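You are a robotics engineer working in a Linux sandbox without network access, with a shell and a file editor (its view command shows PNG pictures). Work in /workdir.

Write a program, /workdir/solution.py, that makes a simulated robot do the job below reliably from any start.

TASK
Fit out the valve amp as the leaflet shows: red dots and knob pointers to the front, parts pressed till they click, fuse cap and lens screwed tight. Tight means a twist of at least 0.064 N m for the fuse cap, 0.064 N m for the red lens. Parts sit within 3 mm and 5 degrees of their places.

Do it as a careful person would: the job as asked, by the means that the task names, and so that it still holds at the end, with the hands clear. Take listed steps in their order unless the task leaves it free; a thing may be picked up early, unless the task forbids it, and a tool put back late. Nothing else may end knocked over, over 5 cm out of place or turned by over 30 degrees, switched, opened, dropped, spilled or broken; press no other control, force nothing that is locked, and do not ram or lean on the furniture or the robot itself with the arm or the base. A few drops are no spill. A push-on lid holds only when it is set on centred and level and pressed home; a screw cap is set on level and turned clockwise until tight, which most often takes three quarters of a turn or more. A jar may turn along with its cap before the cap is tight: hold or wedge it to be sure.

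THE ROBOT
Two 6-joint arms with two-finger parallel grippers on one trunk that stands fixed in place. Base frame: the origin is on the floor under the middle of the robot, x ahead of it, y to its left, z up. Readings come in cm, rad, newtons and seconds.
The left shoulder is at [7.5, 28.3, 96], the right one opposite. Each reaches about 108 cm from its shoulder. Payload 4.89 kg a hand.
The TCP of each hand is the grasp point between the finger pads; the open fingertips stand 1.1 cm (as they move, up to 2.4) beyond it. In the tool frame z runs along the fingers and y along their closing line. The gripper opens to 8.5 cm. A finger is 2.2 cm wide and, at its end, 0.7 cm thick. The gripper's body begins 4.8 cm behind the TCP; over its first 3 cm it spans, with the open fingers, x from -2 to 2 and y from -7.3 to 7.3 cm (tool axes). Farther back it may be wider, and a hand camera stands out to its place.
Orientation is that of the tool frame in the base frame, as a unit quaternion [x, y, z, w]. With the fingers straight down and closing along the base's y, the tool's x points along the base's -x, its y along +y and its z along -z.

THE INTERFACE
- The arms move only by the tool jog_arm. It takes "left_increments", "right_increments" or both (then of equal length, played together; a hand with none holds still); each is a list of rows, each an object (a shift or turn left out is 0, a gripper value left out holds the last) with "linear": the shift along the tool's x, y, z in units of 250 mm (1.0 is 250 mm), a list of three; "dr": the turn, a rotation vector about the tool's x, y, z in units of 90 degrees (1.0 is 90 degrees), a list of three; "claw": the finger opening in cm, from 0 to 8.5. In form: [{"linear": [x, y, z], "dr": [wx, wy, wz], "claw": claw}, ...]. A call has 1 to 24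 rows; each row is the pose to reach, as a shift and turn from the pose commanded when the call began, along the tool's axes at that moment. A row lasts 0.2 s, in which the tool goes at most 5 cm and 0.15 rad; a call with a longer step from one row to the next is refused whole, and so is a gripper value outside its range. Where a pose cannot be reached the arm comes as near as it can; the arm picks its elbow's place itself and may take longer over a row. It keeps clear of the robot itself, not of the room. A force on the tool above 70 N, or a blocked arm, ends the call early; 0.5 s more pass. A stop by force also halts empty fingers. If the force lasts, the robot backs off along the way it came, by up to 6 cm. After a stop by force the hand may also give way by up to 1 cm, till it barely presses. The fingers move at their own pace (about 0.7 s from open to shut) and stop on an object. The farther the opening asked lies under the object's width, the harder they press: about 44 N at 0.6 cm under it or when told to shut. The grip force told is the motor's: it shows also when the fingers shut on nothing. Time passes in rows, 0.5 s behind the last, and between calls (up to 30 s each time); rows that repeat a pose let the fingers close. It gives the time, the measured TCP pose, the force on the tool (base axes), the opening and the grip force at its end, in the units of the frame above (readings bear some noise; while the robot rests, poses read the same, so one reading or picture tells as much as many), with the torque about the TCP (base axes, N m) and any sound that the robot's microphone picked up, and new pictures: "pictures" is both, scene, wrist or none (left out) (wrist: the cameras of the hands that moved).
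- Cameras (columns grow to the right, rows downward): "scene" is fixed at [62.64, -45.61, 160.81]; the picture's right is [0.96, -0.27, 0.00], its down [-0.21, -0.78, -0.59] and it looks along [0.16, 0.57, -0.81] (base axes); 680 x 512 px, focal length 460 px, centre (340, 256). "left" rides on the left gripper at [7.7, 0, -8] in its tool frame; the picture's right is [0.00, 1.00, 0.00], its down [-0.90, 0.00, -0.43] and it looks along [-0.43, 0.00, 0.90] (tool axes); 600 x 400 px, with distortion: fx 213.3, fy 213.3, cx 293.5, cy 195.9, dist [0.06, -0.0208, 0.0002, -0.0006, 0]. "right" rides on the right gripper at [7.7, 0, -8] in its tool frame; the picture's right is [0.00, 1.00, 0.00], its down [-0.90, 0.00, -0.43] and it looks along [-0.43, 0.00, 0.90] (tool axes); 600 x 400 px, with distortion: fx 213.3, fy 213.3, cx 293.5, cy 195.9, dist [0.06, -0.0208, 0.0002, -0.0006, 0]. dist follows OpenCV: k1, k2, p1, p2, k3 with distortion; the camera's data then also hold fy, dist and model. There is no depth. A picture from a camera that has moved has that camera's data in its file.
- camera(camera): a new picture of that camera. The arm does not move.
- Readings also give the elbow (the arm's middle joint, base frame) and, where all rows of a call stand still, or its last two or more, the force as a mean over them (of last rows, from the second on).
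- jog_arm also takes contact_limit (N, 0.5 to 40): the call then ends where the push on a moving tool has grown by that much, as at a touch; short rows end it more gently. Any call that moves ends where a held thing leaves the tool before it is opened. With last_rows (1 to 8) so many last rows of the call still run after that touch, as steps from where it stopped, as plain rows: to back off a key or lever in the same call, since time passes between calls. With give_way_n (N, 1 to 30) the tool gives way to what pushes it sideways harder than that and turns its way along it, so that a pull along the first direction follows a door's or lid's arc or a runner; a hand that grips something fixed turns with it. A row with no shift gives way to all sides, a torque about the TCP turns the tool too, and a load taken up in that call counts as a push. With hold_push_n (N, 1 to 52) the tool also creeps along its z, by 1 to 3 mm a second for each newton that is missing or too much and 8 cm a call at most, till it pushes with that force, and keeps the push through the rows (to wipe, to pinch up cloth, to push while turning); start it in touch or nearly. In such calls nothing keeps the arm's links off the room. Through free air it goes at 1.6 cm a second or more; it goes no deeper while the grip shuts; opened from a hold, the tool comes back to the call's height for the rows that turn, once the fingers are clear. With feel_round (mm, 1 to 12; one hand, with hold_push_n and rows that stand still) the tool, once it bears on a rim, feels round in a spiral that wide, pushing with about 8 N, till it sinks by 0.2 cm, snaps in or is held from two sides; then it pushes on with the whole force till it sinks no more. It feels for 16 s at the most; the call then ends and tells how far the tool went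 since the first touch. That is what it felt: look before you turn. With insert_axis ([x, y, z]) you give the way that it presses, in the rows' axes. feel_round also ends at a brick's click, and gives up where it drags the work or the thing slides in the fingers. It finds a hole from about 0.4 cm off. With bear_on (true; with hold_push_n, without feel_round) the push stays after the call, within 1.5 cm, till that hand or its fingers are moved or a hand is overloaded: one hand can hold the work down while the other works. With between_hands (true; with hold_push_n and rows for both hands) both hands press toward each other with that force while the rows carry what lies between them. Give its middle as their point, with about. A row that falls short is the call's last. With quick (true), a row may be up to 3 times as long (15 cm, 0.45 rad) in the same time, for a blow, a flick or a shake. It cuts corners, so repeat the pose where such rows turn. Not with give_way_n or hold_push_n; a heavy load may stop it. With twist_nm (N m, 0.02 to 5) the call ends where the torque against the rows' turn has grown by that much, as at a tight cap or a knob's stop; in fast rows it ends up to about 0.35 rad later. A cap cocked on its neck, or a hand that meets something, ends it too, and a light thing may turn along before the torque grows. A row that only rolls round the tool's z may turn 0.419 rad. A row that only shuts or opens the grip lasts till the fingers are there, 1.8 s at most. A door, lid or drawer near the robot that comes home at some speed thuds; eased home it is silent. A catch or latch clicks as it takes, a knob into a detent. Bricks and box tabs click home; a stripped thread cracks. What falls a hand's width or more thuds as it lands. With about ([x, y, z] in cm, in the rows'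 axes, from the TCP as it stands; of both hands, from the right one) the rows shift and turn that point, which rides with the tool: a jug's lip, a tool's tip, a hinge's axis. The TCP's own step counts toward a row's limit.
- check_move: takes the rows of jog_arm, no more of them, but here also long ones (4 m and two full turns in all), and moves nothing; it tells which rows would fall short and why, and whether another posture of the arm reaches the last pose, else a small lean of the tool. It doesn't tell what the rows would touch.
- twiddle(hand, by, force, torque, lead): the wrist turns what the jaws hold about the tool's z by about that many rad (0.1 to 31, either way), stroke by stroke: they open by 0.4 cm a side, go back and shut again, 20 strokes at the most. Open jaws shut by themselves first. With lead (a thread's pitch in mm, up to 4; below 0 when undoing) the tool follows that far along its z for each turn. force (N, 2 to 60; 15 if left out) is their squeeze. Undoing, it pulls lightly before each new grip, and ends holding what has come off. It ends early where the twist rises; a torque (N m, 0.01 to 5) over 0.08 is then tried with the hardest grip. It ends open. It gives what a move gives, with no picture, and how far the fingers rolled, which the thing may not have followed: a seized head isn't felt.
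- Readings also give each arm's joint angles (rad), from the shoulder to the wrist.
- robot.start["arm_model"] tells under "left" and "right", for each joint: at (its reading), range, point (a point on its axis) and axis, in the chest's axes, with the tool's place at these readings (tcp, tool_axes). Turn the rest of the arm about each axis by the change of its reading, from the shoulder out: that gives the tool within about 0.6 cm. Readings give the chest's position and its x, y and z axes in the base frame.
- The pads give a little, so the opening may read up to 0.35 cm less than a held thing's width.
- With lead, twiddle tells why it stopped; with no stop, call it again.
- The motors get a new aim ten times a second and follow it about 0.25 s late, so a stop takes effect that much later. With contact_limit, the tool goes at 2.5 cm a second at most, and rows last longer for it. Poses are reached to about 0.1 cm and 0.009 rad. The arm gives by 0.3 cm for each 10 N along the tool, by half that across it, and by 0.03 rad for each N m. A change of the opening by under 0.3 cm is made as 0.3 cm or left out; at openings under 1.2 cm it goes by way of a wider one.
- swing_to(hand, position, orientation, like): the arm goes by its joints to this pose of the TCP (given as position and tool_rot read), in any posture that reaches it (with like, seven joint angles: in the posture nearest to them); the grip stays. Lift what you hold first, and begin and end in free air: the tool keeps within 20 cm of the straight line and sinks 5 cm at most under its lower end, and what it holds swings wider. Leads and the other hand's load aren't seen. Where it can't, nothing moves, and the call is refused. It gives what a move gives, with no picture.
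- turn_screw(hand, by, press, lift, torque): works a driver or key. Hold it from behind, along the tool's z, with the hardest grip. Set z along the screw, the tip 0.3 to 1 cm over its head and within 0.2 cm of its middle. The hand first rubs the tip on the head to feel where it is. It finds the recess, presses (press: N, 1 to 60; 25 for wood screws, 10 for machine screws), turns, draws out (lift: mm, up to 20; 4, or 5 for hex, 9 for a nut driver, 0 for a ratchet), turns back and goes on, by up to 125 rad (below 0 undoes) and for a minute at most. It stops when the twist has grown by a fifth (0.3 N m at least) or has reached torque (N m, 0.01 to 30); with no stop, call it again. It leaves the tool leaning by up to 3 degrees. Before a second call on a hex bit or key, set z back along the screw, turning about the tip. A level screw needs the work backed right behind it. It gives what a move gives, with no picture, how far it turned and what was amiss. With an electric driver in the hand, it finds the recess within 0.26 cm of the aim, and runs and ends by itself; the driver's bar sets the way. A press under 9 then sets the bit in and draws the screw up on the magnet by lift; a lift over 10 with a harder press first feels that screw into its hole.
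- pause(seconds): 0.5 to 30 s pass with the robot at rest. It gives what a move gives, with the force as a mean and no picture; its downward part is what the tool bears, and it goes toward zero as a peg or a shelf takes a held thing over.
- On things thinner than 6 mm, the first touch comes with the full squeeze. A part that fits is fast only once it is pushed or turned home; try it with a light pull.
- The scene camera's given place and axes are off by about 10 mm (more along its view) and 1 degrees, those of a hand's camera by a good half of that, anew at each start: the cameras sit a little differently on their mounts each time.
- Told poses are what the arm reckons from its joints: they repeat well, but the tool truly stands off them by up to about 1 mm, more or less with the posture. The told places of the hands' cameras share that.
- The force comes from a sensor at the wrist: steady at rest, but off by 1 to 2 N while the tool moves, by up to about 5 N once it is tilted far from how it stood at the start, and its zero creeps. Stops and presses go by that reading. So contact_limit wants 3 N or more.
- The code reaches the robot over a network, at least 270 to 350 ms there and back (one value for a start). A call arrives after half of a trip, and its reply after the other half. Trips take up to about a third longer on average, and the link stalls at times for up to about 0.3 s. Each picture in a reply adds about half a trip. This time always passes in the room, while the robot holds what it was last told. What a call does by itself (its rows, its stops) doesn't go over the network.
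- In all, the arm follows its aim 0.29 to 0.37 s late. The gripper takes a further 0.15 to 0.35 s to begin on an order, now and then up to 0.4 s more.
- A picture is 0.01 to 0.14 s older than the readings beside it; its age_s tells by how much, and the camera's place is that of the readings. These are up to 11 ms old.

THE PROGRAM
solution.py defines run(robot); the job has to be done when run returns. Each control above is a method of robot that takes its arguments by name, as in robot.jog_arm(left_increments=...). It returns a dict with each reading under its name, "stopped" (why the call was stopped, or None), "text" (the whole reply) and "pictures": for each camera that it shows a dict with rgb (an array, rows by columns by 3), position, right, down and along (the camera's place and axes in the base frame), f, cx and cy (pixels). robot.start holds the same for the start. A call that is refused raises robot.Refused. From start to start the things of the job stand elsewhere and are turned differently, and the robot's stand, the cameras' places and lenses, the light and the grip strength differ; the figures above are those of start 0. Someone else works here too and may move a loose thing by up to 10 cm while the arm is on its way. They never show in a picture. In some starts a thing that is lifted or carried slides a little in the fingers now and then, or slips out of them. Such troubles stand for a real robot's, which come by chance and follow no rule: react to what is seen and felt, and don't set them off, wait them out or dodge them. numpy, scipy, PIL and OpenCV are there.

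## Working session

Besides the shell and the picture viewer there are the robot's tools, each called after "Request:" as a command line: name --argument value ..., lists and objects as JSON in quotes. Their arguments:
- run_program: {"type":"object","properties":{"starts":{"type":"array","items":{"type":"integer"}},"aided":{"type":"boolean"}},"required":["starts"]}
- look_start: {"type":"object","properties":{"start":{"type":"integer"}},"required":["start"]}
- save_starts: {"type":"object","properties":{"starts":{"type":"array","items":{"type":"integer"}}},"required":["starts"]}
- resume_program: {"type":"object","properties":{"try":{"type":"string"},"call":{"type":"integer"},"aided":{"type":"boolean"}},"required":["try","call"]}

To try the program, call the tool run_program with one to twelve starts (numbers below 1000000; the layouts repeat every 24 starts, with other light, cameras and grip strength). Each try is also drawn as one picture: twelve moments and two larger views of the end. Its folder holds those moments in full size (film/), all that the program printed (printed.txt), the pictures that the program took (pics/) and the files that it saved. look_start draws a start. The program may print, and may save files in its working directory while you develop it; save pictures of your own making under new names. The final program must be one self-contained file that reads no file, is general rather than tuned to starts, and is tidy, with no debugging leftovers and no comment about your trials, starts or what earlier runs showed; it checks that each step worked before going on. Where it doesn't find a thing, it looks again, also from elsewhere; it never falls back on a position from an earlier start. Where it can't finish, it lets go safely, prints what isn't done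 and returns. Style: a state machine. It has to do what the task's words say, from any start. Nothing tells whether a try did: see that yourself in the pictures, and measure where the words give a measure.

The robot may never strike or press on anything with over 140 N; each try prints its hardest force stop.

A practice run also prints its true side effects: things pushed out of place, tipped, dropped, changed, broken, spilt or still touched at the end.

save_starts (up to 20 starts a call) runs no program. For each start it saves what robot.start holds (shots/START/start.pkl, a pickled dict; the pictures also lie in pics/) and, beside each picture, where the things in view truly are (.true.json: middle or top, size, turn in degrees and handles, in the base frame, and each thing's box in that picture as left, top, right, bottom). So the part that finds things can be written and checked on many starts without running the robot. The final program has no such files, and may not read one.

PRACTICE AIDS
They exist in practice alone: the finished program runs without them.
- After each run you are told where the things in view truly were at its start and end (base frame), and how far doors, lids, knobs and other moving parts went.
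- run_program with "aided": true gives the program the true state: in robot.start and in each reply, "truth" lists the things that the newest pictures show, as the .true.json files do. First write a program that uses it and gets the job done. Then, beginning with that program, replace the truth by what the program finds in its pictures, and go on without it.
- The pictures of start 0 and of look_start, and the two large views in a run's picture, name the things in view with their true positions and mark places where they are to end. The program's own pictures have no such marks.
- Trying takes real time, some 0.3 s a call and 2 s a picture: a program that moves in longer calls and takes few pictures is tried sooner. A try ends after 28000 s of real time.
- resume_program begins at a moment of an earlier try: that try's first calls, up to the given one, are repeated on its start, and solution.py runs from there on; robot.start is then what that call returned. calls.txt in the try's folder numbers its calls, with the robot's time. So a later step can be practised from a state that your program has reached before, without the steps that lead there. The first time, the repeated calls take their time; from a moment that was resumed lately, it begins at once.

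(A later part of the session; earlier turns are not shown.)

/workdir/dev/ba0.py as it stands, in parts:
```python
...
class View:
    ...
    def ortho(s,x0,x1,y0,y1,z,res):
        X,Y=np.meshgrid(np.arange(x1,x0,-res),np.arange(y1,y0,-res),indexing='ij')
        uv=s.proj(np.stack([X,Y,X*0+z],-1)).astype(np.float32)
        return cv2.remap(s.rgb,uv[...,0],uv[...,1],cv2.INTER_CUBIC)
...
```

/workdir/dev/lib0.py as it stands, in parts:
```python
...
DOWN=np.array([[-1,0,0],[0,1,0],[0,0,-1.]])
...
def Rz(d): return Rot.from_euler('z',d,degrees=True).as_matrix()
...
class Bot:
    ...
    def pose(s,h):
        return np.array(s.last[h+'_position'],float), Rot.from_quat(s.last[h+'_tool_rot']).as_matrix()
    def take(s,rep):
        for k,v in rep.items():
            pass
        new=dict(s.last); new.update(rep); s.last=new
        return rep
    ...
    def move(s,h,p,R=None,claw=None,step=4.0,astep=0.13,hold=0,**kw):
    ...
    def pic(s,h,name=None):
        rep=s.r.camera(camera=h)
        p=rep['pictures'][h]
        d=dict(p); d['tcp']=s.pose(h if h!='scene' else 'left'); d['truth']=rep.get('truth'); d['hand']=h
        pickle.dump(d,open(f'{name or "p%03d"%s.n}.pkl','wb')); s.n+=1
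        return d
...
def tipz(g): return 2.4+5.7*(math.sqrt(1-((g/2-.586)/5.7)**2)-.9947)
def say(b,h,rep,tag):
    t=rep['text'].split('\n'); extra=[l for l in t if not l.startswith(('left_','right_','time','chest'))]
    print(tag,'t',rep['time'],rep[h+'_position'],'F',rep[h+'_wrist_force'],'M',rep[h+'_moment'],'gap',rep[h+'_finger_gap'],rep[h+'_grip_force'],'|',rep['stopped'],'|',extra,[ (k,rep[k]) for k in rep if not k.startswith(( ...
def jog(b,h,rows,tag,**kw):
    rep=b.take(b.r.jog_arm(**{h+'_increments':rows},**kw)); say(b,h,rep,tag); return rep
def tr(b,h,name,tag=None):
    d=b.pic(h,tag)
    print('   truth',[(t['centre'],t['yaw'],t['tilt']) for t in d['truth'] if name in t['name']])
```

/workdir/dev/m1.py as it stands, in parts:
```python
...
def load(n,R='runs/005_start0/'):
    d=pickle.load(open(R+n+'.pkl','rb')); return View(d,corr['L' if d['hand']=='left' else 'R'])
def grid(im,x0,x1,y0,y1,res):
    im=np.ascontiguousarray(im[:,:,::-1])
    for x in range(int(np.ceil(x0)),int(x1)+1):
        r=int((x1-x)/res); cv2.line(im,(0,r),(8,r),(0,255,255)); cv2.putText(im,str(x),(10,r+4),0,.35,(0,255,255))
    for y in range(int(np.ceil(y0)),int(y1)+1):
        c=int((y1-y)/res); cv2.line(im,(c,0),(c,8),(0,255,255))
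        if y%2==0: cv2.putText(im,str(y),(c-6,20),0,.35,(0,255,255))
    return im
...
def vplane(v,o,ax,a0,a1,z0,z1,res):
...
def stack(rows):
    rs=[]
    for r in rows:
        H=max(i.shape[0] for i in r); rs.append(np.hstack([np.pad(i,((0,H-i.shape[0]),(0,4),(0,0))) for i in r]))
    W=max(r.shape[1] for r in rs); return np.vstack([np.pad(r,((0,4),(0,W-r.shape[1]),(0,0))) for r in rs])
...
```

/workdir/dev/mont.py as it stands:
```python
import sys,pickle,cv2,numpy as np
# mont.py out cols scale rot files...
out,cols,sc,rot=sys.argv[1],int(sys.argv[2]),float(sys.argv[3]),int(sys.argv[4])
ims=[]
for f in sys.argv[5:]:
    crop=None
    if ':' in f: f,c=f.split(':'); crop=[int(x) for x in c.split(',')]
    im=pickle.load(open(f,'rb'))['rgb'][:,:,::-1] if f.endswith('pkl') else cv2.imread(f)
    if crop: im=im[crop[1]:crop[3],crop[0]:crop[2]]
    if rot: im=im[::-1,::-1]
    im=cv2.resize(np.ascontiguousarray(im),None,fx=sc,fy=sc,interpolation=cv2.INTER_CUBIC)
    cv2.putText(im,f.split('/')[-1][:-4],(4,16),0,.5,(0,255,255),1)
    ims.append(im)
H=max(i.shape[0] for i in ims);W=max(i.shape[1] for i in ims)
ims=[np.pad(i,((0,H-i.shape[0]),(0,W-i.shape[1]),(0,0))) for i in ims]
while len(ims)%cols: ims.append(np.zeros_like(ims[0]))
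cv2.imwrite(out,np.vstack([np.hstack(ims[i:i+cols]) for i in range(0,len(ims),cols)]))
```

Request:
run_program --starts '[0]' --aided true

```text
start 0: the program ran to its end; ended at 141 s after 72 calls; force stops 1, the hardest at 82 N; side effects: none; picture: runs/006_start0/film.png
truly, at the start (base frame, cm): mains fuse middle [73.0, -12.5, 76.1], turned -90.0 degrees; black power valve middle [88.5, 43.5, 79.2], turned -65.0 degrees; black power valve middle [88.5, 37.0, 79.2], turned -120.0 degrees; brown rectifier valve middle [88.5, 30.5, 79.2], turned -75.0 degrees; can capacitor middle [80.3, 53.3, 75.6], turned 176.0 degrees; can capacitor middle [74.7, 53.2, 75.6], turned 179.0 degrees; small valve middle [73.5, 43.0, 77.5], turned -70.0 degrees; valve shield middle [70.9, -16.1, 77.4], turned 87.0 degrees; small valve middle [73.5, 37.0, 77.5], turned -115.0 degrees; valve shield middle [98.8, -16.1, 75.4], turned 30.0 degrees; small valve middle [73.5, 31.0, 77.5], turned -60.0 degrees; valve shield middle [87.9, -10.7, 75.9], turned 165.0 degrees; cream knob middle [84.3, -11.5, 75.3], turned -60.0 degrees; cream knob middle [84.3, -16.9, 75.3], turned -130.0 degrees; cream knob middle [84.3, -22.3, 75.3], turned -105.0 degrees; cream knob middle [78.8, -11.5, 75.3], turned -40.0 degrees
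truly, at the end (base frame, cm): black power valve middle [81.8, 29.1, 77.3], turned -160.0 degrees; black power valve middle [95.3, 26.2, 75.5], turned 5.0 degrees; brown rectifier valve middle [88.0, 23.9, 79.2], turned -76.0 degrees; can capacitor middle [80.3, 53.3, 75.6], turned 176.0 degrees; can capacitor middle [74.7, 53.2, 75.6], turned 179.0 degrees; small valve middle [73.2, 36.6, 77.5], turned -71.0 degrees; valve shield middle [69.6, -22.4, 77.4], turned 86.0 degrees; small valve middle [73.1, 30.6, 77.5], turned -116.0 degrees; valve shield middle [98.8, -16.1, 75.4], turned 30.0 degrees; small valve middle [73.0, 24.6, 77.5], turned -61.0 degrees; valve shield middle [87.0, -17.5, 75.9], turned 165.0 degrees; cream knob middle [83.1, -18.0, 75.3], turned -61.0 degrees; cream knob middle [83.0, -23.4, 75.3], turned -131.0 degrees; cream knob middle [83.0, -28.9, 75.3], turned -106.0 degrees; cream knob middle [77.6, -18.0, 75.3], turned -41.0 degrees; fuse cap middle [77.2, -23.4, 75.6], turned -91.0 degrees
.7] M [0.41, 0.09, -0.08] gap 0.0 23.2 | None | ["left joints allow a turn about the tool's z of: [3.316, -2.618]", 'stops so far: 1, the hardest at 82 N'] [("left joints allow a turn about the tool's z of", [3.316, -2.618]), ('stops so far', '1, the hardest at 82 N')]
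push20 t 130.8 [87.48, 8.44, 85.06] F [0.8, -1.7, 21.1] M [0.82, 0.04, -0.03] gap 0.0 23.5 | None | ["left joints allow a turn about the tool's z of: [3.316, -2.618]", 'stops so far: 1, the hardest at 82 N'] [("left joints allow a turn about the tool's z of", [3.316, -2.618]), ('stops so far', '1, the hardest at 82 N')]
push30 t 133.7 [87.52, 8.46, 85.01] F [1.7, -2.6, 29.4] M [1.16, 0.07, -0.05] gap 0.0 23.6 | None | ["left joints allow a turn about the tool's z of: [3.316, -2.618]", 'stops so far: 1, the hardest at 82 N'] [("left joints allow a turn about the tool's z of", [3.316, -2.618]), ('stops so far', '1, the hardest at 82 N')]
push45 t 136.6 [87.59, 8.45, 84.9] F [4.0, -1.4, 45.4] M [1.73, 0.23, -0.07] gap 0.0 23.7 | None | ["left joints allow a turn about the tool's z of: [3.316, -2.618]", 'stops so far: 1, the hardest at 82 N'] [("left joints allow a turn about the tool's z of", [3.316, -2.618]), ('stops so far', '1, the hardest at 82 N')]
   truth [([86.8, 13.1, 84.3], -91.0, 0), ([95.3, 26.2, 75.5], 5.0, 92), ([88.2, 23.6, 79.2], -76.0, 0), ([73.4, 36.4, 77.5], -71.0, 0), ([69.7, -22.7, 77.4], 86.0, 0), ([73.3, 30.3, 77.5], -116.0, 0), ([98.8, -16.1, 75.4], 30.0, 90), ([73.2, 24.3, 77.5], -61.0, 0), ([87.0, -17.7, 75.9], 165.0, 90)]
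open t 138.9 [87.31, 6.99, 83.98] F [22.3, -43.8, 25.0] M [2.95, 1.08, -1.0] gap 4.28 0.0 | None | ["left joints allow a turn about the tool's z of: [3.316, -2.618]", 'stops so far: 1, the hardest at 82 N'] [("left joints allow a turn about the tool's z of", [3.316, -2.618]), ('stops so far', '1, the hardest at 82 N')]
move err left 3.05 [87.59  8.45 92.9 ] time: 140.4
left_position: [87.49, 10.71, 90.86]
left_tool_rot: [-0.071, 0.998, 0.0, -0.002]
left_wrist_force: [-1.0, -0.8, -1.6]
left_moment: [0.12, -0.14, -0.02]
left_finger_gap: 4.64
left_grip_force: 0.0
left_joint angles: [0.213, 1.063, 0.0, 0.548, 1.607, 1.571, 0.353]
left_elbow: [42.11, 33.49,
   truth [([81.8, 29.1, 77.3], -160.0, 92), ([95.3, 26.2, 75.5], 5.0, 92), ([88.0, 23.9, 79.2], -76.0, 0), ([73.2, 36.6, 77.5], -71.0, 0), ([69.6, -22.4, 77.4], 86.0, 0), ([73.1, 30.6, 77.5], -116.0, 0), ([98.8, -16.1, 75.4], 30.0, 90), ([73.0, 24.6, 77.5], -61.0, 0), ([87.0, -17.5, 75.9], 165.0, 90)]
```

```bash
cd /workdir; R=$(ls -d runs/*_start0 | tail -1); echo $R; cat $R/printed.txt | cut -c1-420
```

```text
runs/006_start0
down t 33.1 [88.5, 43.52, 80.9] F [1.0, 0.0, -0.8] M [0.0, 0.15, 0.0] gap 5.0 0.2 | None | ["left joints allow a turn about the tool's z of: [3.316, -2.793]"] [("left joints allow a turn about the tool's z of", [3.316, -2.793])]
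shut t 35.4 [88.5, 43.52, 80.92] F [0.8, 0.3, -0.6] M [0.0, 0.14, 0.0] gap 2.88 44.0 | None | ["left joints allow a turn about the tool's z of: [3.316, -2.793]"] [("left joints allow a turn about the tool's z of", [3.316, -2.793])]
lift t 38.2 [88.49, 43.52, 82.87] F [1.1, 0.6, -1.3] M [-0.08, 0.16, -0.02] gap 2.88 43.3 | None | ["left joints allow a turn about the tool's z of: [3.316, -2.793]"] [("left joints allow a turn about the tool's z of", [3.316, -2.793])]
above t 43.5 [87.31, 20.13, 87.61] F [0.2, -0.3, -1.3] M [0.04, 0.04, 0.0] gap 2.88 43.7 | None | ["left joints allow a turn about the tool's z of: [3.142, -2.967]"] [("left joints allow a turn about the tool's z of", [3.142, -2.967])]
   truth [([87.3, 20.1, 85.9], -90.0, 0), ([88.5, 37.0, 79.2], -120.0, 0), ([88.5, 30.5, 79.2], -75.0, 0), ([73.5, 43.0, 77.5], -70.0, 0), ([70.9, -16.1, 77.4], 87.0, 0), ([73.5, 37.0, 77.5], -115.0, 0), ([98.8, -16.1, 75.4], 30.0, 90), ([73.5, 31.0, 77.5], -60.0, 0), ([87.9, -10.7, 75.9], 165.0, 90)]
STOP stopped in row 10 (left hand): the force on the tool changed by as much as was asked; the commanded pose now lies on the row's line, as far along as the tool got
touch t 46.8 [87.3, 20.11, 86.12] F [-0.1, -0.1, 0.2] M [-0.02, -0.02, 0.0] gap 2.88 43.9 | stopped in row 10 (left hand): the force on the tool changed by as much as was asked; the commanded pose now lies on the row's line, as far along as the tool got | ["left joints allow a turn about the tool's z of: [3.142, -2.793]", "stopped in row 10 (left hand): the force on the tool changed by as much as was asked; the comma
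pause t 48.1 [87.3, 20.11, 86.12] F [-0.4, 0.1, -0.3] M [-0.04, -0.06, 0.0] gap 2.88 43.4 | None | [] []
push10 t 51.0 [87.32, 20.09, 86.1] F [0.0, 0.3, 9.7] M [-0.08, 0.04, 0.01] gap 2.88 43.5 | None | ["left joints allow a turn about the tool's z of: [3.142, -2.793]"] [("left joints allow a turn about the tool's z of", [3.142, -2.793])]
push20 t 53.9 [87.33, 20.08, 86.09] F [-1.9, 0.8, 18.5] M [-0.09, 0.15, -0.01] gap 2.88 43.8 | None | ["left joints allow a turn about the tool's z of: [3.142, -2.793]"] [("left joints allow a turn about the tool's z of", [3.142, -2.793])]
push30 t 56.8 [87.31, 20.07, 85.99] F [-7.8, -0.4, 29.5] M [0.0, 0.23, 0.0] gap 2.88 44.0 | None | ["left joints allow a turn about the tool's z of: [3.142, -2.793]", 'heard: snap'] [("left joints allow a turn about the tool's z of", [3.142, -2.793]), ('heard', 'snap')]
push45 t 59.7 [87.31, 20.08, 85.89] F [-9.2, 0.1, 44.3] M [-0.04, 0.29, -0.01] gap 2.88 44.3 | None | ["left joints allow a turn about the tool's z of: [3.142, -2.793]"] [("left joints allow a turn about the tool's z of", [3.142, -2.793])]
   truth [([87.3, 20.1, 84.3], -90.0, 0), ([88.5, 37.0, 79.2], -120.0, 0), ([88.5, 30.5, 79.2], -75.0, 0), ([73.5, 43.0, 77.5], -70.0, 0), ([70.9, -16.1, 77.4], 87.0, 0), ([73.5, 37.0, 77.5], -115.0, 0), ([98.8, -16.1, 75.4], 30.0, 90), ([73.5, 31.0, 77.5], -60.0, 0), ([87.9, -10.7, 75.9], 165.0, 90)]
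open t 62.5 [87.31, 20.08, 85.9] F [0.1, -0.2, -1.0] M [0.03, 0.02, 0.01] gap 4.64 0.1 | None | ["left joints allow a turn about the tool's z of: [3.142, -2.793]"] [("left joints allow a turn about the tool's z of", [3.142, -2.793])]
move err left 2.61 [87.31 20.08 93.89] time: 63.8
left_position: [87.39, 20.16, 91.28]
left_tool_rot: [-0.002, 1.0, 0.001, -0.001]
left_wrist_force: [0.3, 0.2, -1.0]
left_moment: [-0.03, 0.04, -0.01]
left_finger_gap: 4.64
left_grip_force: 0.0
left_joint angles: [0.103, 0.944, 0.0, 0.766, 1.709, 1.573, 0.108]
left_elbow: [40.21, 37.79, 12
   truth [([87.3, 20.1, 84.3], -90.0, 0), ([88.5, 37.0, 79.2], -120.0, 0), ([88.5, 30.5, 79.2], -75.0, 0), ([73.5, 43.0, 77.5], -70.0, 0), ([70.9, -16.1, 77.4], 87.0, 0), ([73.5, 37.0, 77.5], -115.0, 0), ([98.8, -16.1, 75.4], 30.0, 90), ([73.5, 31.0, 77.5], -60.0, 0), ([87.9, -10.7, 75.9], 165.0, 90)]
down t 72.8 [88.56, 37.06, 81.0] F [0.1, 1.0, -1.4] M [-0.15, 0.01, -0.02] gap 5.04 0.1 | None | ["left joints allow a turn about the tool's z of: [2.269, -3.665]"] [("left joints allow a turn about the tool's z of", [2.269, -3.665])]
shut t 75.1 [88.56, 37.06, 81.01] F [0.3, 0.7, -1.1] M [-0.1, 0.03, -0.02] gap 2.88 44.1 | None | ["left joints allow a turn about the tool's z of: [2.269, -3.665]"] [("left joints allow a turn about the tool's z of", [2.269, -3.665])]
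lift t 77.6 [88.52, 36.96, 82.9] F [0.0, 0.4, -1.5] M [-0.05, -0.01, -0.01] gap 2.88 44.1 | None | ["left joints allow a turn about the tool's z of: [2.443, -3.665]"] [("left joints allow a turn about the tool's z of", [2.443, -3.665])]
move err left 1.21 [87.3, 14.5, 90.94999999999999] time: 81.2
left_position: [87.6, 15.65, 91.15]
left_tool_rot: [-0.005, 1.0, 0.017, 0.003]
left_wrist_force: [1.5, 30.0, 3.9]
left_moment: [0.92, -0.02, -0.08]
left_finger_gap: 3.16
left_grip_force: 43.2
left_joint angles: [0.166, 1.002, 0.0, 0.661, 1.662, 1.606, 0.176]
left_elbow: [41.19, 35.42, 118
STOP stopped in row 3 (left hand): the force on the tool passed its limit at 82 N (the readings are from after the stop); the commanded pose is now the measured one
above t 82.5 [87.9, 15.72, 91.07] F [-0.8, 9.3, 2.6] M [0.17, -0.08, -0.04] gap 2.92 43.8 | stopped in row 3 (left hand): the force on the tool passed its limit at 82 N (the readings are from after the stop); the commanded pose is now the measured one | ["left joints allow a turn about the tool's z of: [3.142, -2.793]", 'stops so far: 1, the hardest at 82 N', 'stopped in row 3 (left hand): the force on the tool passe
   truth [([86.8, 13.1, 84.3], -91.0, 0), ([87.8, 15.8, 89.1], -96.0, 3), ([88.2, 23.6, 79.2], -76.0, 0), ([73.4, 36.4, 77.5], -71.0, 0), ([69.7, -22.7, 77.4], 86.0, 0), ([73.3, 30.4, 77.5], -116.0, 0), ([98.8, -16.1, 75.4], 30.0, 90), ([73.2, 24.4, 77.5], -61.0, 0), ([87.0, -17.7, 75.9], 165.0, 90)]
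STOP stopped in row 3 (left hand): the force on the tool changed by as much as was asked; the commanded pose now lies on the row's line, as far along as the tool got
touch t 84.4 [87.91, 15.74, 91.06] F [0.4, 6.1, -1.1] M [0.13, -0.07, -0.03] gap 2.88 43.8 | stopped in row 3 (left hand): the force on the tool changed by as much as was asked; the commanded pose now lies on the row's line, as far along as the tool got | ["left joints allow a turn about the tool's z of: [3.142, -2.793]", 'stops so far: 1, the hardest at 82 N', "stopped in row 3 (left hand): the force on the tool cha
pause t 85.7 [87.93, 15.75, 91.05] F [1.5, 8.0, -1.7] M [0.25, -0.08, -0.01] gap 2.88 43.9 | None | ['stops so far: 1, the hardest at 82 N'] [('stops so far', '1, the hardest at 82 N')]
push10 t 88.6 [87.94, 15.79, 91.0] F [-0.2, 8.6, 8.3] M [0.01, 0.06, -0.07] gap 2.88 43.5 | None | ["left joints allow a turn about the tool's z of: [3.142, -2.793]", 'stops so far: 1, the hardest at 82 N'] [("left joints allow a turn about the tool's z of", [3.142, -2.793]), ('stops so far', '1, the hardest at 82 N')]
push20 t 91.5 [87.95, 15.81, 90.97] F [-1.2, 9.1, 18.5] M [-0.21, 0.22, -0.09] gap 2.88 43.8 | None | ["left joints allow a turn about the tool's z of: [3.142, -2.793]", 'stops so far: 1, the hardest at 82 N'] [("left joints allow a turn about the tool's z of", [3.142, -2.793]), ('stops so far', '1, the hardest at 82 N')]
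push30 t 94.4 [87.96, 15.8, 90.92] F [-2.5, 9.4, 28.8] M [-0.37, 0.37, -0.12] gap 2.88 44.5 | None | ["left joints allow a turn about the tool's z of: [3.142, -2.793]", 'stops so far: 1, the hardest at 82 N'] [("left joints allow a turn about the tool's z of", [3.142, -2.793]), ('stops so far', '1, the hardest at 82 N')]
push45 t 97.3 [87.98, 15.82, 90.86] F [-5.3, 11.3, 45.6] M [-0.68, 0.6, -0.18] gap 2.88 43.4 | None | ["left joints allow a turn about the tool's z of: [3.142, -2.793]", 'stops so far: 1, the hardest at 82 N'] [("left joints allow a turn about the tool's z of", [3.142, -2.793]), ('stops so far', '1, the hardest at 82 N')]
   truth [([86.9, 13.1, 84.3], -91.0, 0), ([87.9, 15.8, 88.9], -97.0, 1), ([88.2, 23.6, 79.2], -76.0, 0), ([73.4, 36.3, 77.5], -71.0, 0), ([69.7, -22.7, 77.4], 86.0, 0), ([73.3, 30.3, 77.5], -116.0, 0), ([98.8, -16.1, 75.4], 30.0, 90), ([73.2, 24.3, 77.5], -61.0, 0), ([87.0, -17.8, 75.9], 165.0, 90)]
open t 100.6 [88.12, 15.81, 90.95] F [0.0, -0.8, -0.6] M [0.08, -0.01, -0.02] gap 4.64 0.0 | None | ["left joints allow a turn about the tool's z of: [3.142, -2.793]", 'stops so far: 1, the hardest at 82 N'] [("left joints allow a turn about the tool's z of", [3.142, -2.793]), ('stops so far', '1, the hardest at 82 N')]
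move err left 2.91 [87.98 15.82 98.86] time: 101.9
left_position: [87.81, 15.44, 95.98]
left_tool_rot: [-0.002, 1.0, 0.01, 0.007]
left_wrist_force: [0.3, -0.2, -0.9]
left_moment: [0.03, 0.04, -0.01]
left_finger_gap: 4.6
left_grip_force: 0.1
left_joint angles: [0.164, 0.993, 0.0, 0.555, 1.559, 1.593, 0.168]
left_elbow: [41.0, 35.5, 119.19
   truth [([86.9, 13.1, 84.3], -91.0, 0), ([95.3, 26.2, 75.5], 5.0, 92), ([88.2, 23.6, 79.2], -76.0, 0), ([73.4, 36.3, 77.5], -71.0, 0), ([69.7, -22.7, 77.4], 86.0, 0), ([73.3, 30.3, 77.5], -116.0, 0), ([98.8, -16.1, 75.4], 30.0, 90), ([73.2, 24.3, 77.5], -61.0, 0), ([87.0, -17.8, 75.9], 165.0, 90)]
down t 109.2 [88.51, 30.5, 80.9] F [0.1, 0.3, -1.0] M [-0.03, 0.01, 0.01] gap 5.0 0.0 | None | ["left joints allow a turn about the tool's z of: [3.142, -2.793]", 'stops so far: 1, the hardest at 82 N'] [("left joints allow a turn about the tool's z of", [3.142, -2.793]), ('stops so far', '1, the hardest at 82 N')]
shut t 111.3 [88.51, 30.5, 80.91] F [0.1, 0.4, -1.0] M [-0.06, 0.01, 0.0] gap 0.0 23.2 | None | ["left joints allow a turn about the tool's z of: [3.142, -2.793]", 'stops so far: 1, the hardest at 82 N'] [("left joints allow a turn about the tool's z of", [3.142, -2.793]), ('stops so far', '1, the hardest at 82 N')]
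lift t 114.1 [88.47, 30.49, 82.94] F [0.2, 0.0, -1.1] M [0.0, 0.02, -0.01] gap 0.0 23.0 | None | ["left joints allow a turn about the tool's z of: [3.142, -2.793]", 'stops so far: 1, the hardest at 82 N'] [("left joints allow a turn about the tool's z of", [3.142, -2.793]), ('stops so far', '1, the hardest at 82 N')]
above t 119.4 [87.3, 8.51, 87.6] F [0.4, -0.4, -0.5] M [0.06, 0.05, -0.01] gap 0.0 23.1 | None | ["left joints allow a turn about the tool's z of: [3.316, -2.618]", 'stops so far: 1, the hardest at 82 N'] [("left joints allow a turn about the tool's z of", [3.316, -2.618]), ('stops so far', '1, the hardest at 82 N')]
   truth [([86.9, 13.1, 84.3], -91.0, 0), ([95.3, 26.2, 75.5], 5.0, 92), ([88.2, 23.6, 79.2], -76.0, 0), ([73.4, 36.3, 77.5], -71.0, 0), ([69.7, -22.7, 77.4], 86.0, 0), ([73.3, 30.3, 77.5], -116.0, 0), ([98.8, -16.1, 75.4], 30.0, 90), ([73.2, 24.3, 77.5], -61.0, 0), ([87.0, -17.8, 75.9], 165.0, 90)]
STOP stopped in row 14 (left hand): the force on the tool changed by as much as was asked; the commanded pose now lies on the row's line, as far along as the tool got
touch t 123.7 [87.32, 8.48, 85.38] F [0.4, -0.4, -0.9] M [-0.02, 0.01, -0.02] gap 0.0 23.3 | stopped in row 14 (left hand): the force on the tool changed by as much as was asked; the commanded pose now lies on the row's line, as far along as the tool got | ["left joints allow a turn about the tool's z of: [3.316, -2.618]", 'stops so far: 1, the hardest at 82 N', "stopped in row 14 (left hand): the force on the tool c
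pause t 125.0 [87.33, 8.48, 85.39] F [0.4, -0.1, -1.0] M [-0.04, 0.06, -0.01] gap 0.0 22.9 | None | ['stops so far: 1, the hardest at 82 N'] [('stops so far', '1, the hardest at 82 N')]
push10 t 127.9 [87.41, 8.46, 85.13] F [2.4, -1.9, 9.7] M [0.41, 0.09, -0.08] gap 0.0 23.2 | None | ["left joints allow a turn about the tool's z of: [3.316, -2.618]", 'stops so far: 1, the hardest at 82 N'] [("left joints allow a turn about the tool's z of", [3.316, -2.618]), ('stops so far', '1, the hardest at 82 N')]
push20 t 130.8 [87.48, 8.44, 85.06] F [0.8, -1.7, 21.1] M [0.82, 0.04, -0.03] gap 0.0 23.5 | None | ["left joints allow a turn about the tool's z of: [3.316, -2.618]", 'stops so far: 1, the hardest at 82 N'] [("left joints allow a turn about the tool's z of", [3.316, -2.618]), ('stops so far', '1, the hardest at 82 N')]
push30 t 133.7 [87.52, 8.46, 85.01] F [1.7, -2.6, 29.4] M [1.16, 0.07, -0.05] gap 0.0 23.6 | None | ["left joints allow a turn about the tool's z of: [3.316, -2.618]", 'stops so far: 1, the hardest at 82 N'] [("left joints allow a turn about the tool's z of", [3.316, -2.618]), ('stops so far', '1, the hardest at 82 N')]
push45 t 136.6 [87.59, 8.45, 84.9] F [4.0, -1.4, 45.4] M [1.73, 0.23, -0.07] gap 0.0 23.7 | None | ["left joints allow a turn about the tool's z of: [3.316, -2.618]", 'stops so far: 1, the hardest at 82 N'] [("left joints allow a turn about the tool's z of", [3.316, -2.618]), ('stops so far', '1, the hardest at 82 N')]
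   truth [([86.8, 13.1, 84.3], -91.0, 0), ([95.3, 26.2, 75.5], 5.0, 92), ([88.2, 23.6, 79.2], -76.0, 0), ([73.4, 36.4, 77.5], -71.0, 0), ([69.7, -22.7, 77.4], 86.0, 0), ([73.3, 30.3, 77.5], -116.0, 0), ([98.8, -16.1, 75.4], 30.0, 90), ([73.2, 24.3, 77.5], -61.0, 0), ([87.0, -17.7, 75.9], 165.0, 90)]
open t 138.9 [87.31, 6.99, 83.98] F [22.3, -43.8, 25.0] M [2.95, 1.08, -1.0] gap 4.28 0.0 | None | ["left joints allow a turn about the tool's z of: [3.316, -2.618]", 'stops so far: 1, the hardest at 82 N'] [("left joints allow a turn about the tool's z of", [3.316, -2.618]), ('stops so far', '1, the hardest at 82 N')]
move err left 3.05 [87.59  8.45 92.9 ] time: 140.4
left_position: [87.49, 10.71, 90.86]
left_tool_rot: [-0.071, 0.998, 0.0, -0.002]
left_wrist_force: [-1.0, -0.8, -1.6]
left_moment: [0.12, -0.14, -0.02]
left_finger_gap: 4.64
left_grip_force: 0.0
left_joint angles: [0.213, 1.063, 0.0, 0.548, 1.607, 1.571, 0.353]
left_elbow: [42.11, 33.49,
   truth [([81.8, 29.1, 77.3], -160.0, 92), ([95.3, 26.2, 75.5], 5.0, 92), ([88.0, 23.9, 79.2], -76.0, 0), ([73.2, 36.6, 77.5], -71.0, 0), ([69.6, -22.4, 77.4], 86.0, 0), ([73.1, 30.6, 77.5], -116.0, 0), ([98.8, -16.1, 75.4], 30.0, 90), ([73.0, 24.6, 77.5], -61.0, 0), ([87.0, -17.5, 75.9], 165.0, 90)]
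```

```bash
cd /workdir
python3 - <<'E'
import sys; sys.path.insert(0,'dev')
from m1 import *
R='runs/006_start0/'
ims=[]
for n in ('g85','g55','g36','g22','g0','gside'):
    v=load(n,R); (p,Rt),g=pickle.load(open(R+n+'.pose','rb'))
    ax=Rt[:,1] if n!='gside' else Rt[:,0]
    im=vplane(v,p[:2],ax[:2],-10,10,p[2]-3.5,p[2]+16,.035); 
    cv2.putText(im,f'{n} {g} tcpz {p[2]} cam {np.round(v.c-p,1)}',(30,im.shape[0]-8),0,.45,(0,255,0)); ims.append(im)
cv2.imwrite('v/a.png',stack([ims[:3],ims[3:]]))
E
```

```text
(no output)
```

View /workdir/v/a.png

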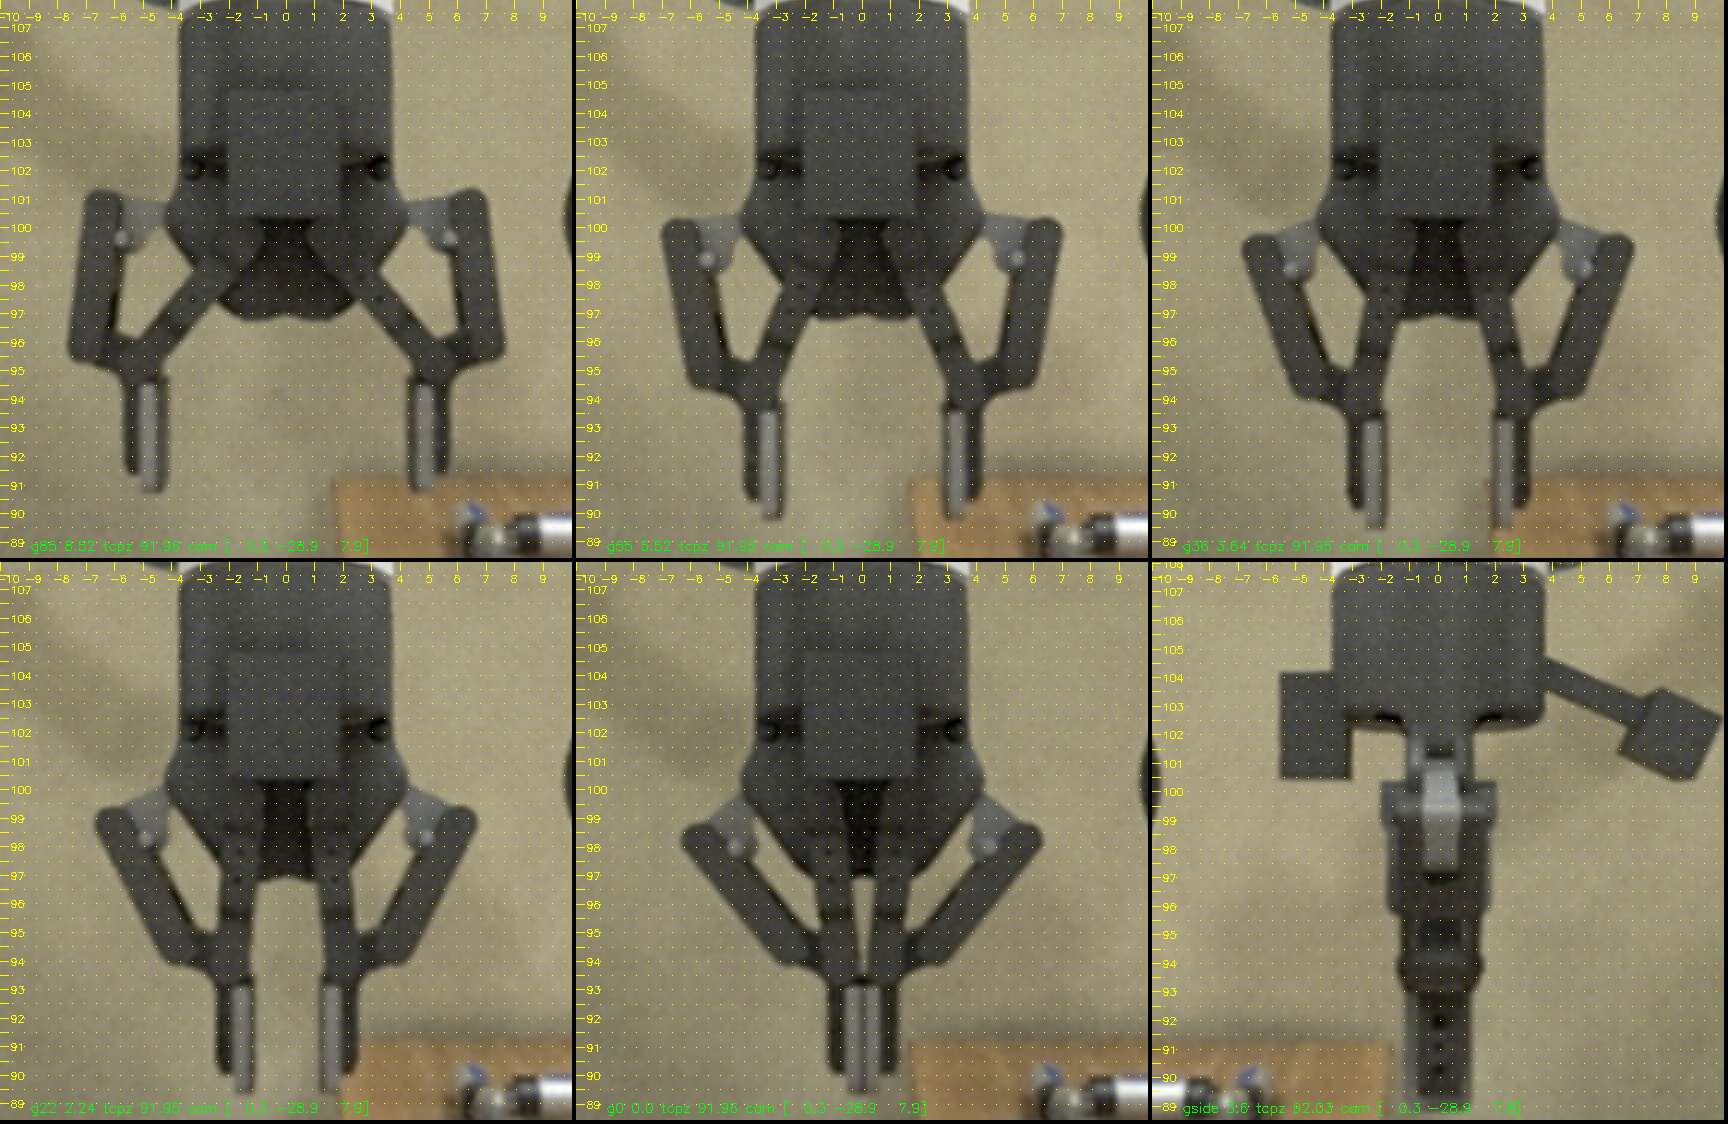

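```bash
cd /workdir
python3 - <<'E'
import sys; sys.path.insert(0,'dev')
from m1 import *
def o(n,*a):
    im=grid(load(n).ortho(*a),*a[:4],a[5]); cv2.putText(im,f'{n} z{a[4]}',(30,im.shape[0]-8),0,.5,(0,255,0)); return im
r1=[o('cage0',70,93,-33,-22,84.5,.035),o('sh0',70,93,-33,-22,84.5,.035),o('cage0',66,93,-33,-7,74.5,.04),o('kn1',66,93,-33,-7,75.3,.04)]
r2=[o('sv1',66,94,24,51,75.9,.045),o('cap0',70,86,48,58,75.6,.025),o('cap1',70,86,48,58,75.6,.025),o('cap2',70,86,48,58,75.6,.025)]
cv2.imwrite('v/a.png',stack([r1,r2]))
E
```

```text
(no output)
```

View /workdir/v/a.png

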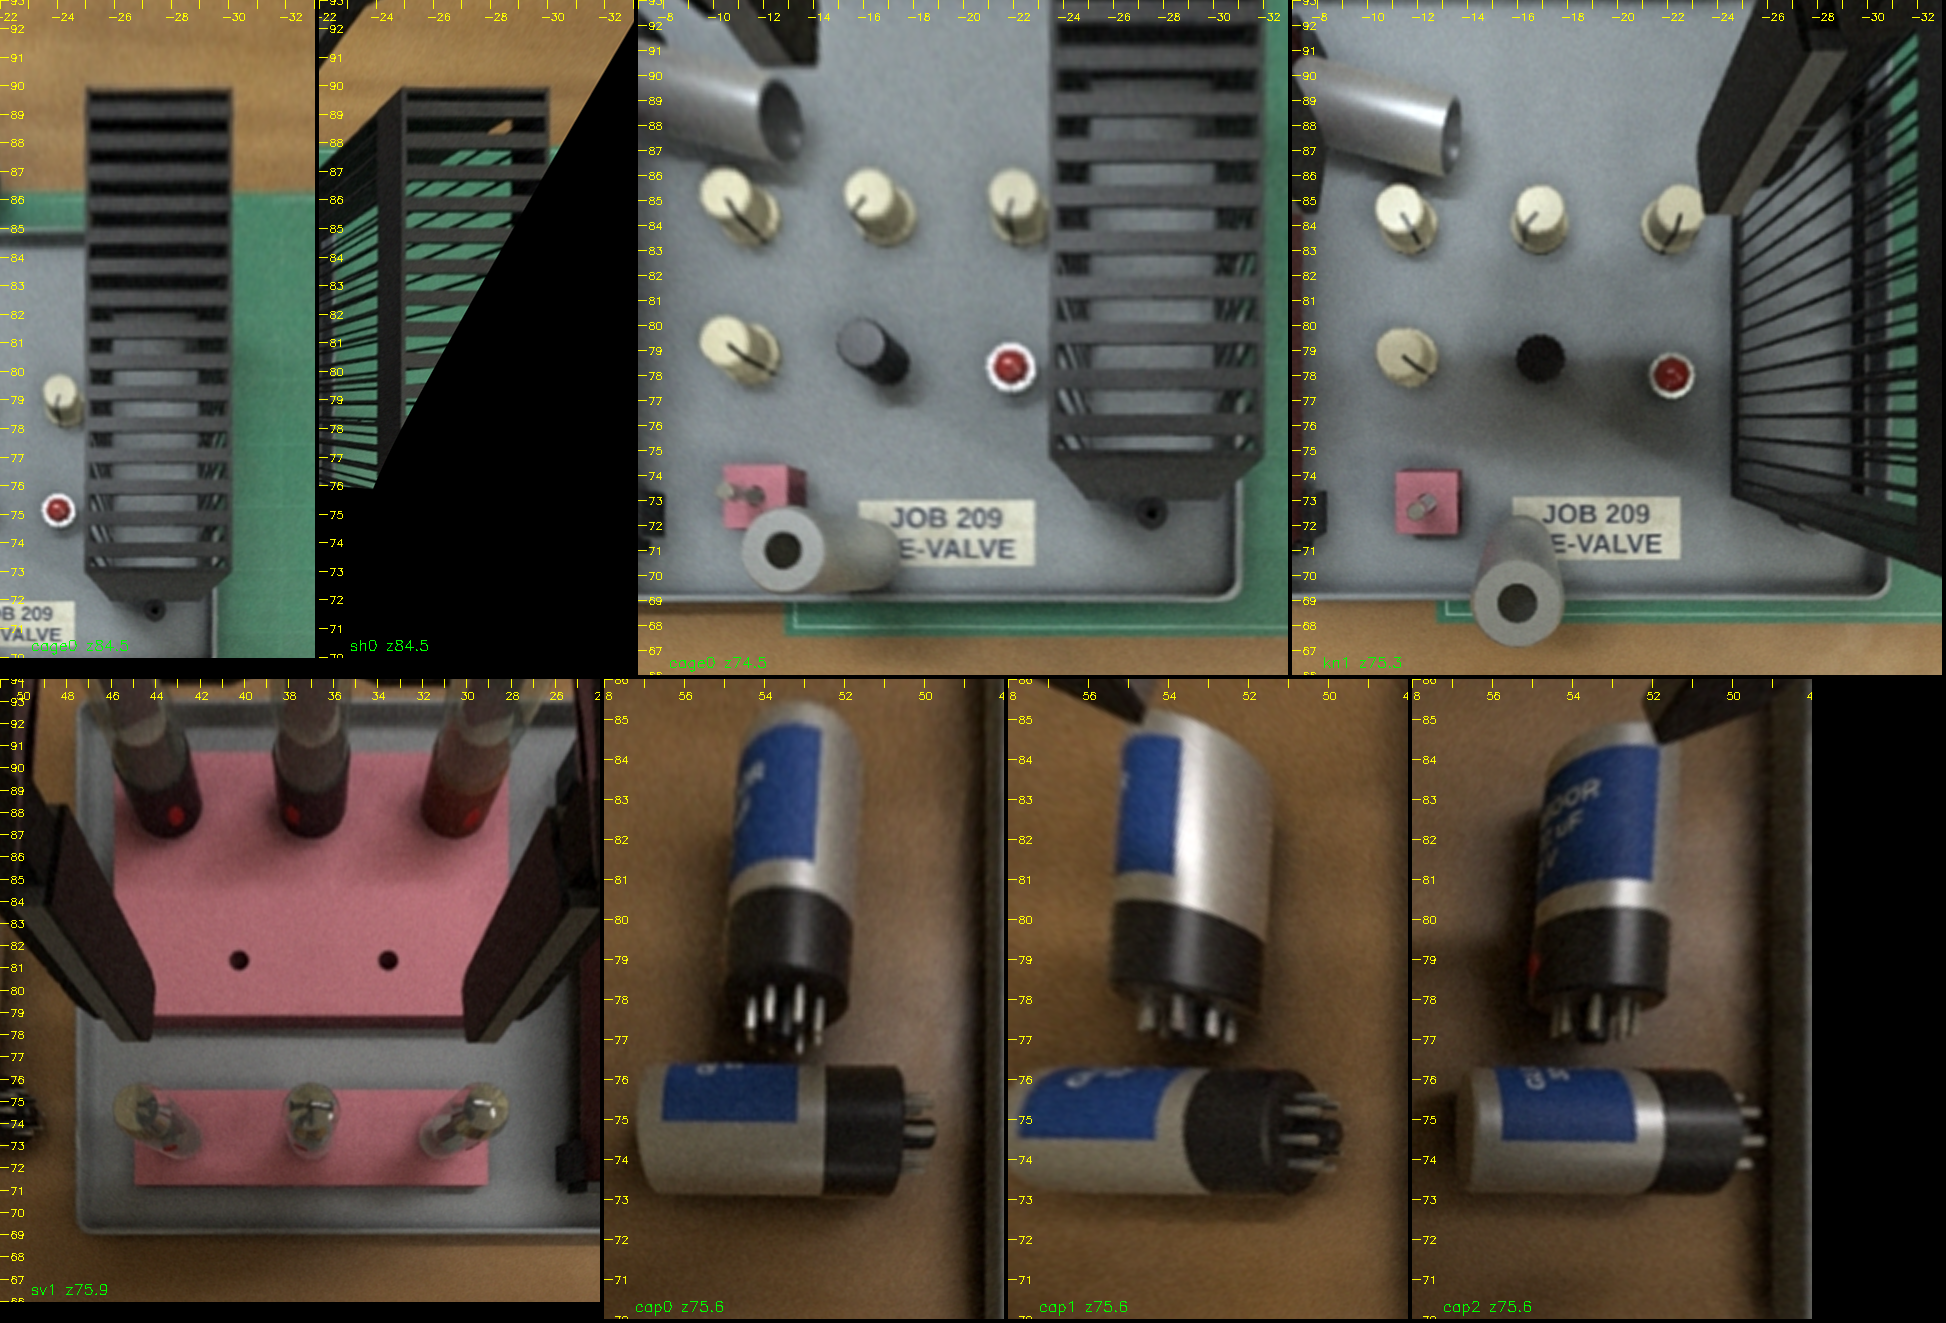

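```bash
cd /workdir
python3 - <<'E'
s=open('dev/lib0.py').read()
i=s.index('def say(')
s=s[:i]+'''def say(b,h,rep,tag):
    extra=[l[:200] for l in rep['text'].split('\\n') if not l.startswith(('left','right','time','chest','stops so'))]
    extra=[('contact' if 'changed by as much' in l else l) for l in extra]
    print(tag,rep[h+'_position'],'F',rep[h+'_wrist_force'],'M',rep[h+'_moment'],'gap',rep[h+'_finger_gap'],rep[h+'_grip_force'],extra or '')
def jog(b,h,rows,tag,**kw):
    rep=b.take(b.r.jog_arm(**{h+'_increments':rows},**kw)); say(b,h,rep,tag); return rep
def tr(b,h,name,tag=None):
    d=b.pic(h,tag); p=b.pose(h)[0]
    T=[t for t in d['truth'] if name in t['name']]
    if T:
        t=min(T,key=lambda t:np.linalg.norm(np.array(t['centre'])-p)); print('   truth',t['name'],t['centre'],t['yaw'],t['tilt'])
def go(b,h,p,R,zs,claw=None):
    p0,R0=b.pose(h)
    if p0[2]<zs-.3: b.move(h,[p0[0],p0[1],zs],R0,step=2.5,hold=2)
    b.move(h,[p[0],p[1],zs],R,step=3,hold=3,claw=claw)
    b.move(h,p,R,step=2,hold=3)
    return b.move(h,p,R,hold=1)
def pick(b,h,pt,R,zs,w,opn,d=0,claw=0):
    """pt: where the finger tips end"""
    p=np.array(pt,float)-R[:,2]*tipz(w)
    go(b,h,p+[0,0,4],R,zs,claw=opn)
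    b.move(h,p,R,step=.5,hold=3,contact_limit=10)
    jog(b,h,[{'claw':claw}],'shut')
    say(b,h,b.move(h,p+[0,0,2],R,step=.5,hold=2),'lift')
def push(b,h,forces,**kw):
    R=b.pose(h)[1]; ax=(R.T@[0,0,-1.]).tolist()
    if ax[2]<.99: kw['insert_axis']=ax
    for f in forces:
        rep=jog(b,h,[{}]*8,f'push{f}',hold_push_n=f,**kw)
        if rep.get('heard'): break
    return rep
'''
open('dev/lib0.py','w').write(s)
E
cat > dev/e4.py <<'E'
def run(robot):
    b=Bot(robot); h='left'
    b.move('right',[50,-40,110],DOWN,hold=3)
    for k,(y,yaw,ty,err,dyaw) in enumerate([(43.5,-65,20.1,0.2,0),(37,-120,14.3,0,8),(30.5,-75,8.5,0.35,0)][::-1]):
        print('== valve',k,err,dyaw)
        pick(b,h,[88.5,y,78.6],Rz(yaw+90)@DOWN,91,2.9,5.0); zt=80.95
        Rt=Rz(dyaw)@DOWN
        go(b,h,[87.3,ty+err,zt+6.8],Rt,zt+9)
        say(b,h,b.move(h,[87.3,ty+err,zt+4],Rt,step=.2,contact_limit=4),'touch')
        tr(b,h,'valve')
        if k==0: push(b,h,[35],feel_round=5)
        else: push(b,h,(8,20,30,45))
        tr(b,h,'valve')
        jog(b,h,[{'claw':4.4}],'open')
        b.move(h,b.pose(h)[0]+[0,0,7],step=1.5,hold=2)
        tr(b,h,'valve')
    go(b,h,[55,40,105],DOWN,96)
    print('== cage'); h='right'
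    pick(b,h,[81.5,-27.5,81.5],DOWN,92,5.2,7.5)
    b.pic(h,'cage_held')
    go(b,h,[64.5,-2,84.2],Rz(90)@DOWN,92)
    say(b,h,b.move(h,[64.5,-2,82],step=.2,contact_limit=5),'down')
    jog(b,h,[{'claw':7.5}],'open')
    go(b,h,[50,-40,105],DOWN,95)
    h='left'
    pick(b,h,[64.5,-2,81],Rz(-90)@DOWN,92,5.2,7.5); zt=83.1+5.7
    go(b,h,[87.3,14.3,zt+10],Rz(-90)@DOWN,zt+10.5); b.pic(h,'cage_over')
    say(b,h,b.move(h,[87.3,14.3,zt+2.5],step=.5,hold=2,contact_limit=5),'lower'); b.pic(h,'cage_low')
    say(b,h,b.move(h,[87.3,14.3,zt-1],step=.2,contact_limit=5),'touch')
    push(b,h,(8,20,30,45))
    jog(b,h,[{'claw':7.5}],'open')
    b.move(h,b.pose(h)[0]+[0,0,6],step=1.5,hold=2); b.pic(h,'cage_done')
    go(b,h,[72,14,92],DOWN,95); b.pic(h,'cage_front')
    for k,(y,yaw,ty,err,dyaw) in enumerate([(31,-60,9.5,0,0),(37,-115,15.1,.15,0),(43,-70,20.7,0,12)]):
        print('== small',k,err,dyaw)
        pick(b,h,[73.5,y,77.4],Rz(yaw+90)@DOWN,88,2.1,4.0); zt=79.8
        Rt=Rz(dyaw)@DOWN
        go(b,h,[79.5,ty+err,zt+7.3],Rt,zt+8.5); tr(b,h,'small',f'small{k}')
        say(b,h,b.move(h,[79.5,ty+err,zt+4],Rt,step=.2,contact_limit=4),'touch')
        tr(b,h,'small')
        push(b,h,(8,20,30,45))
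        jog(b,h,[{'claw':3.6}],'open')
        b.move(h,b.pose(h)[0]+[0,0,5],step=1.5,hold=2)
        tr(b,h,'small',f'smalldone{k}')
    go(b,h,[55,40,105],DOWN,96)
E
cat dev/lib0.py dev/e4.py > solution.py
```

```text
(no output)
```

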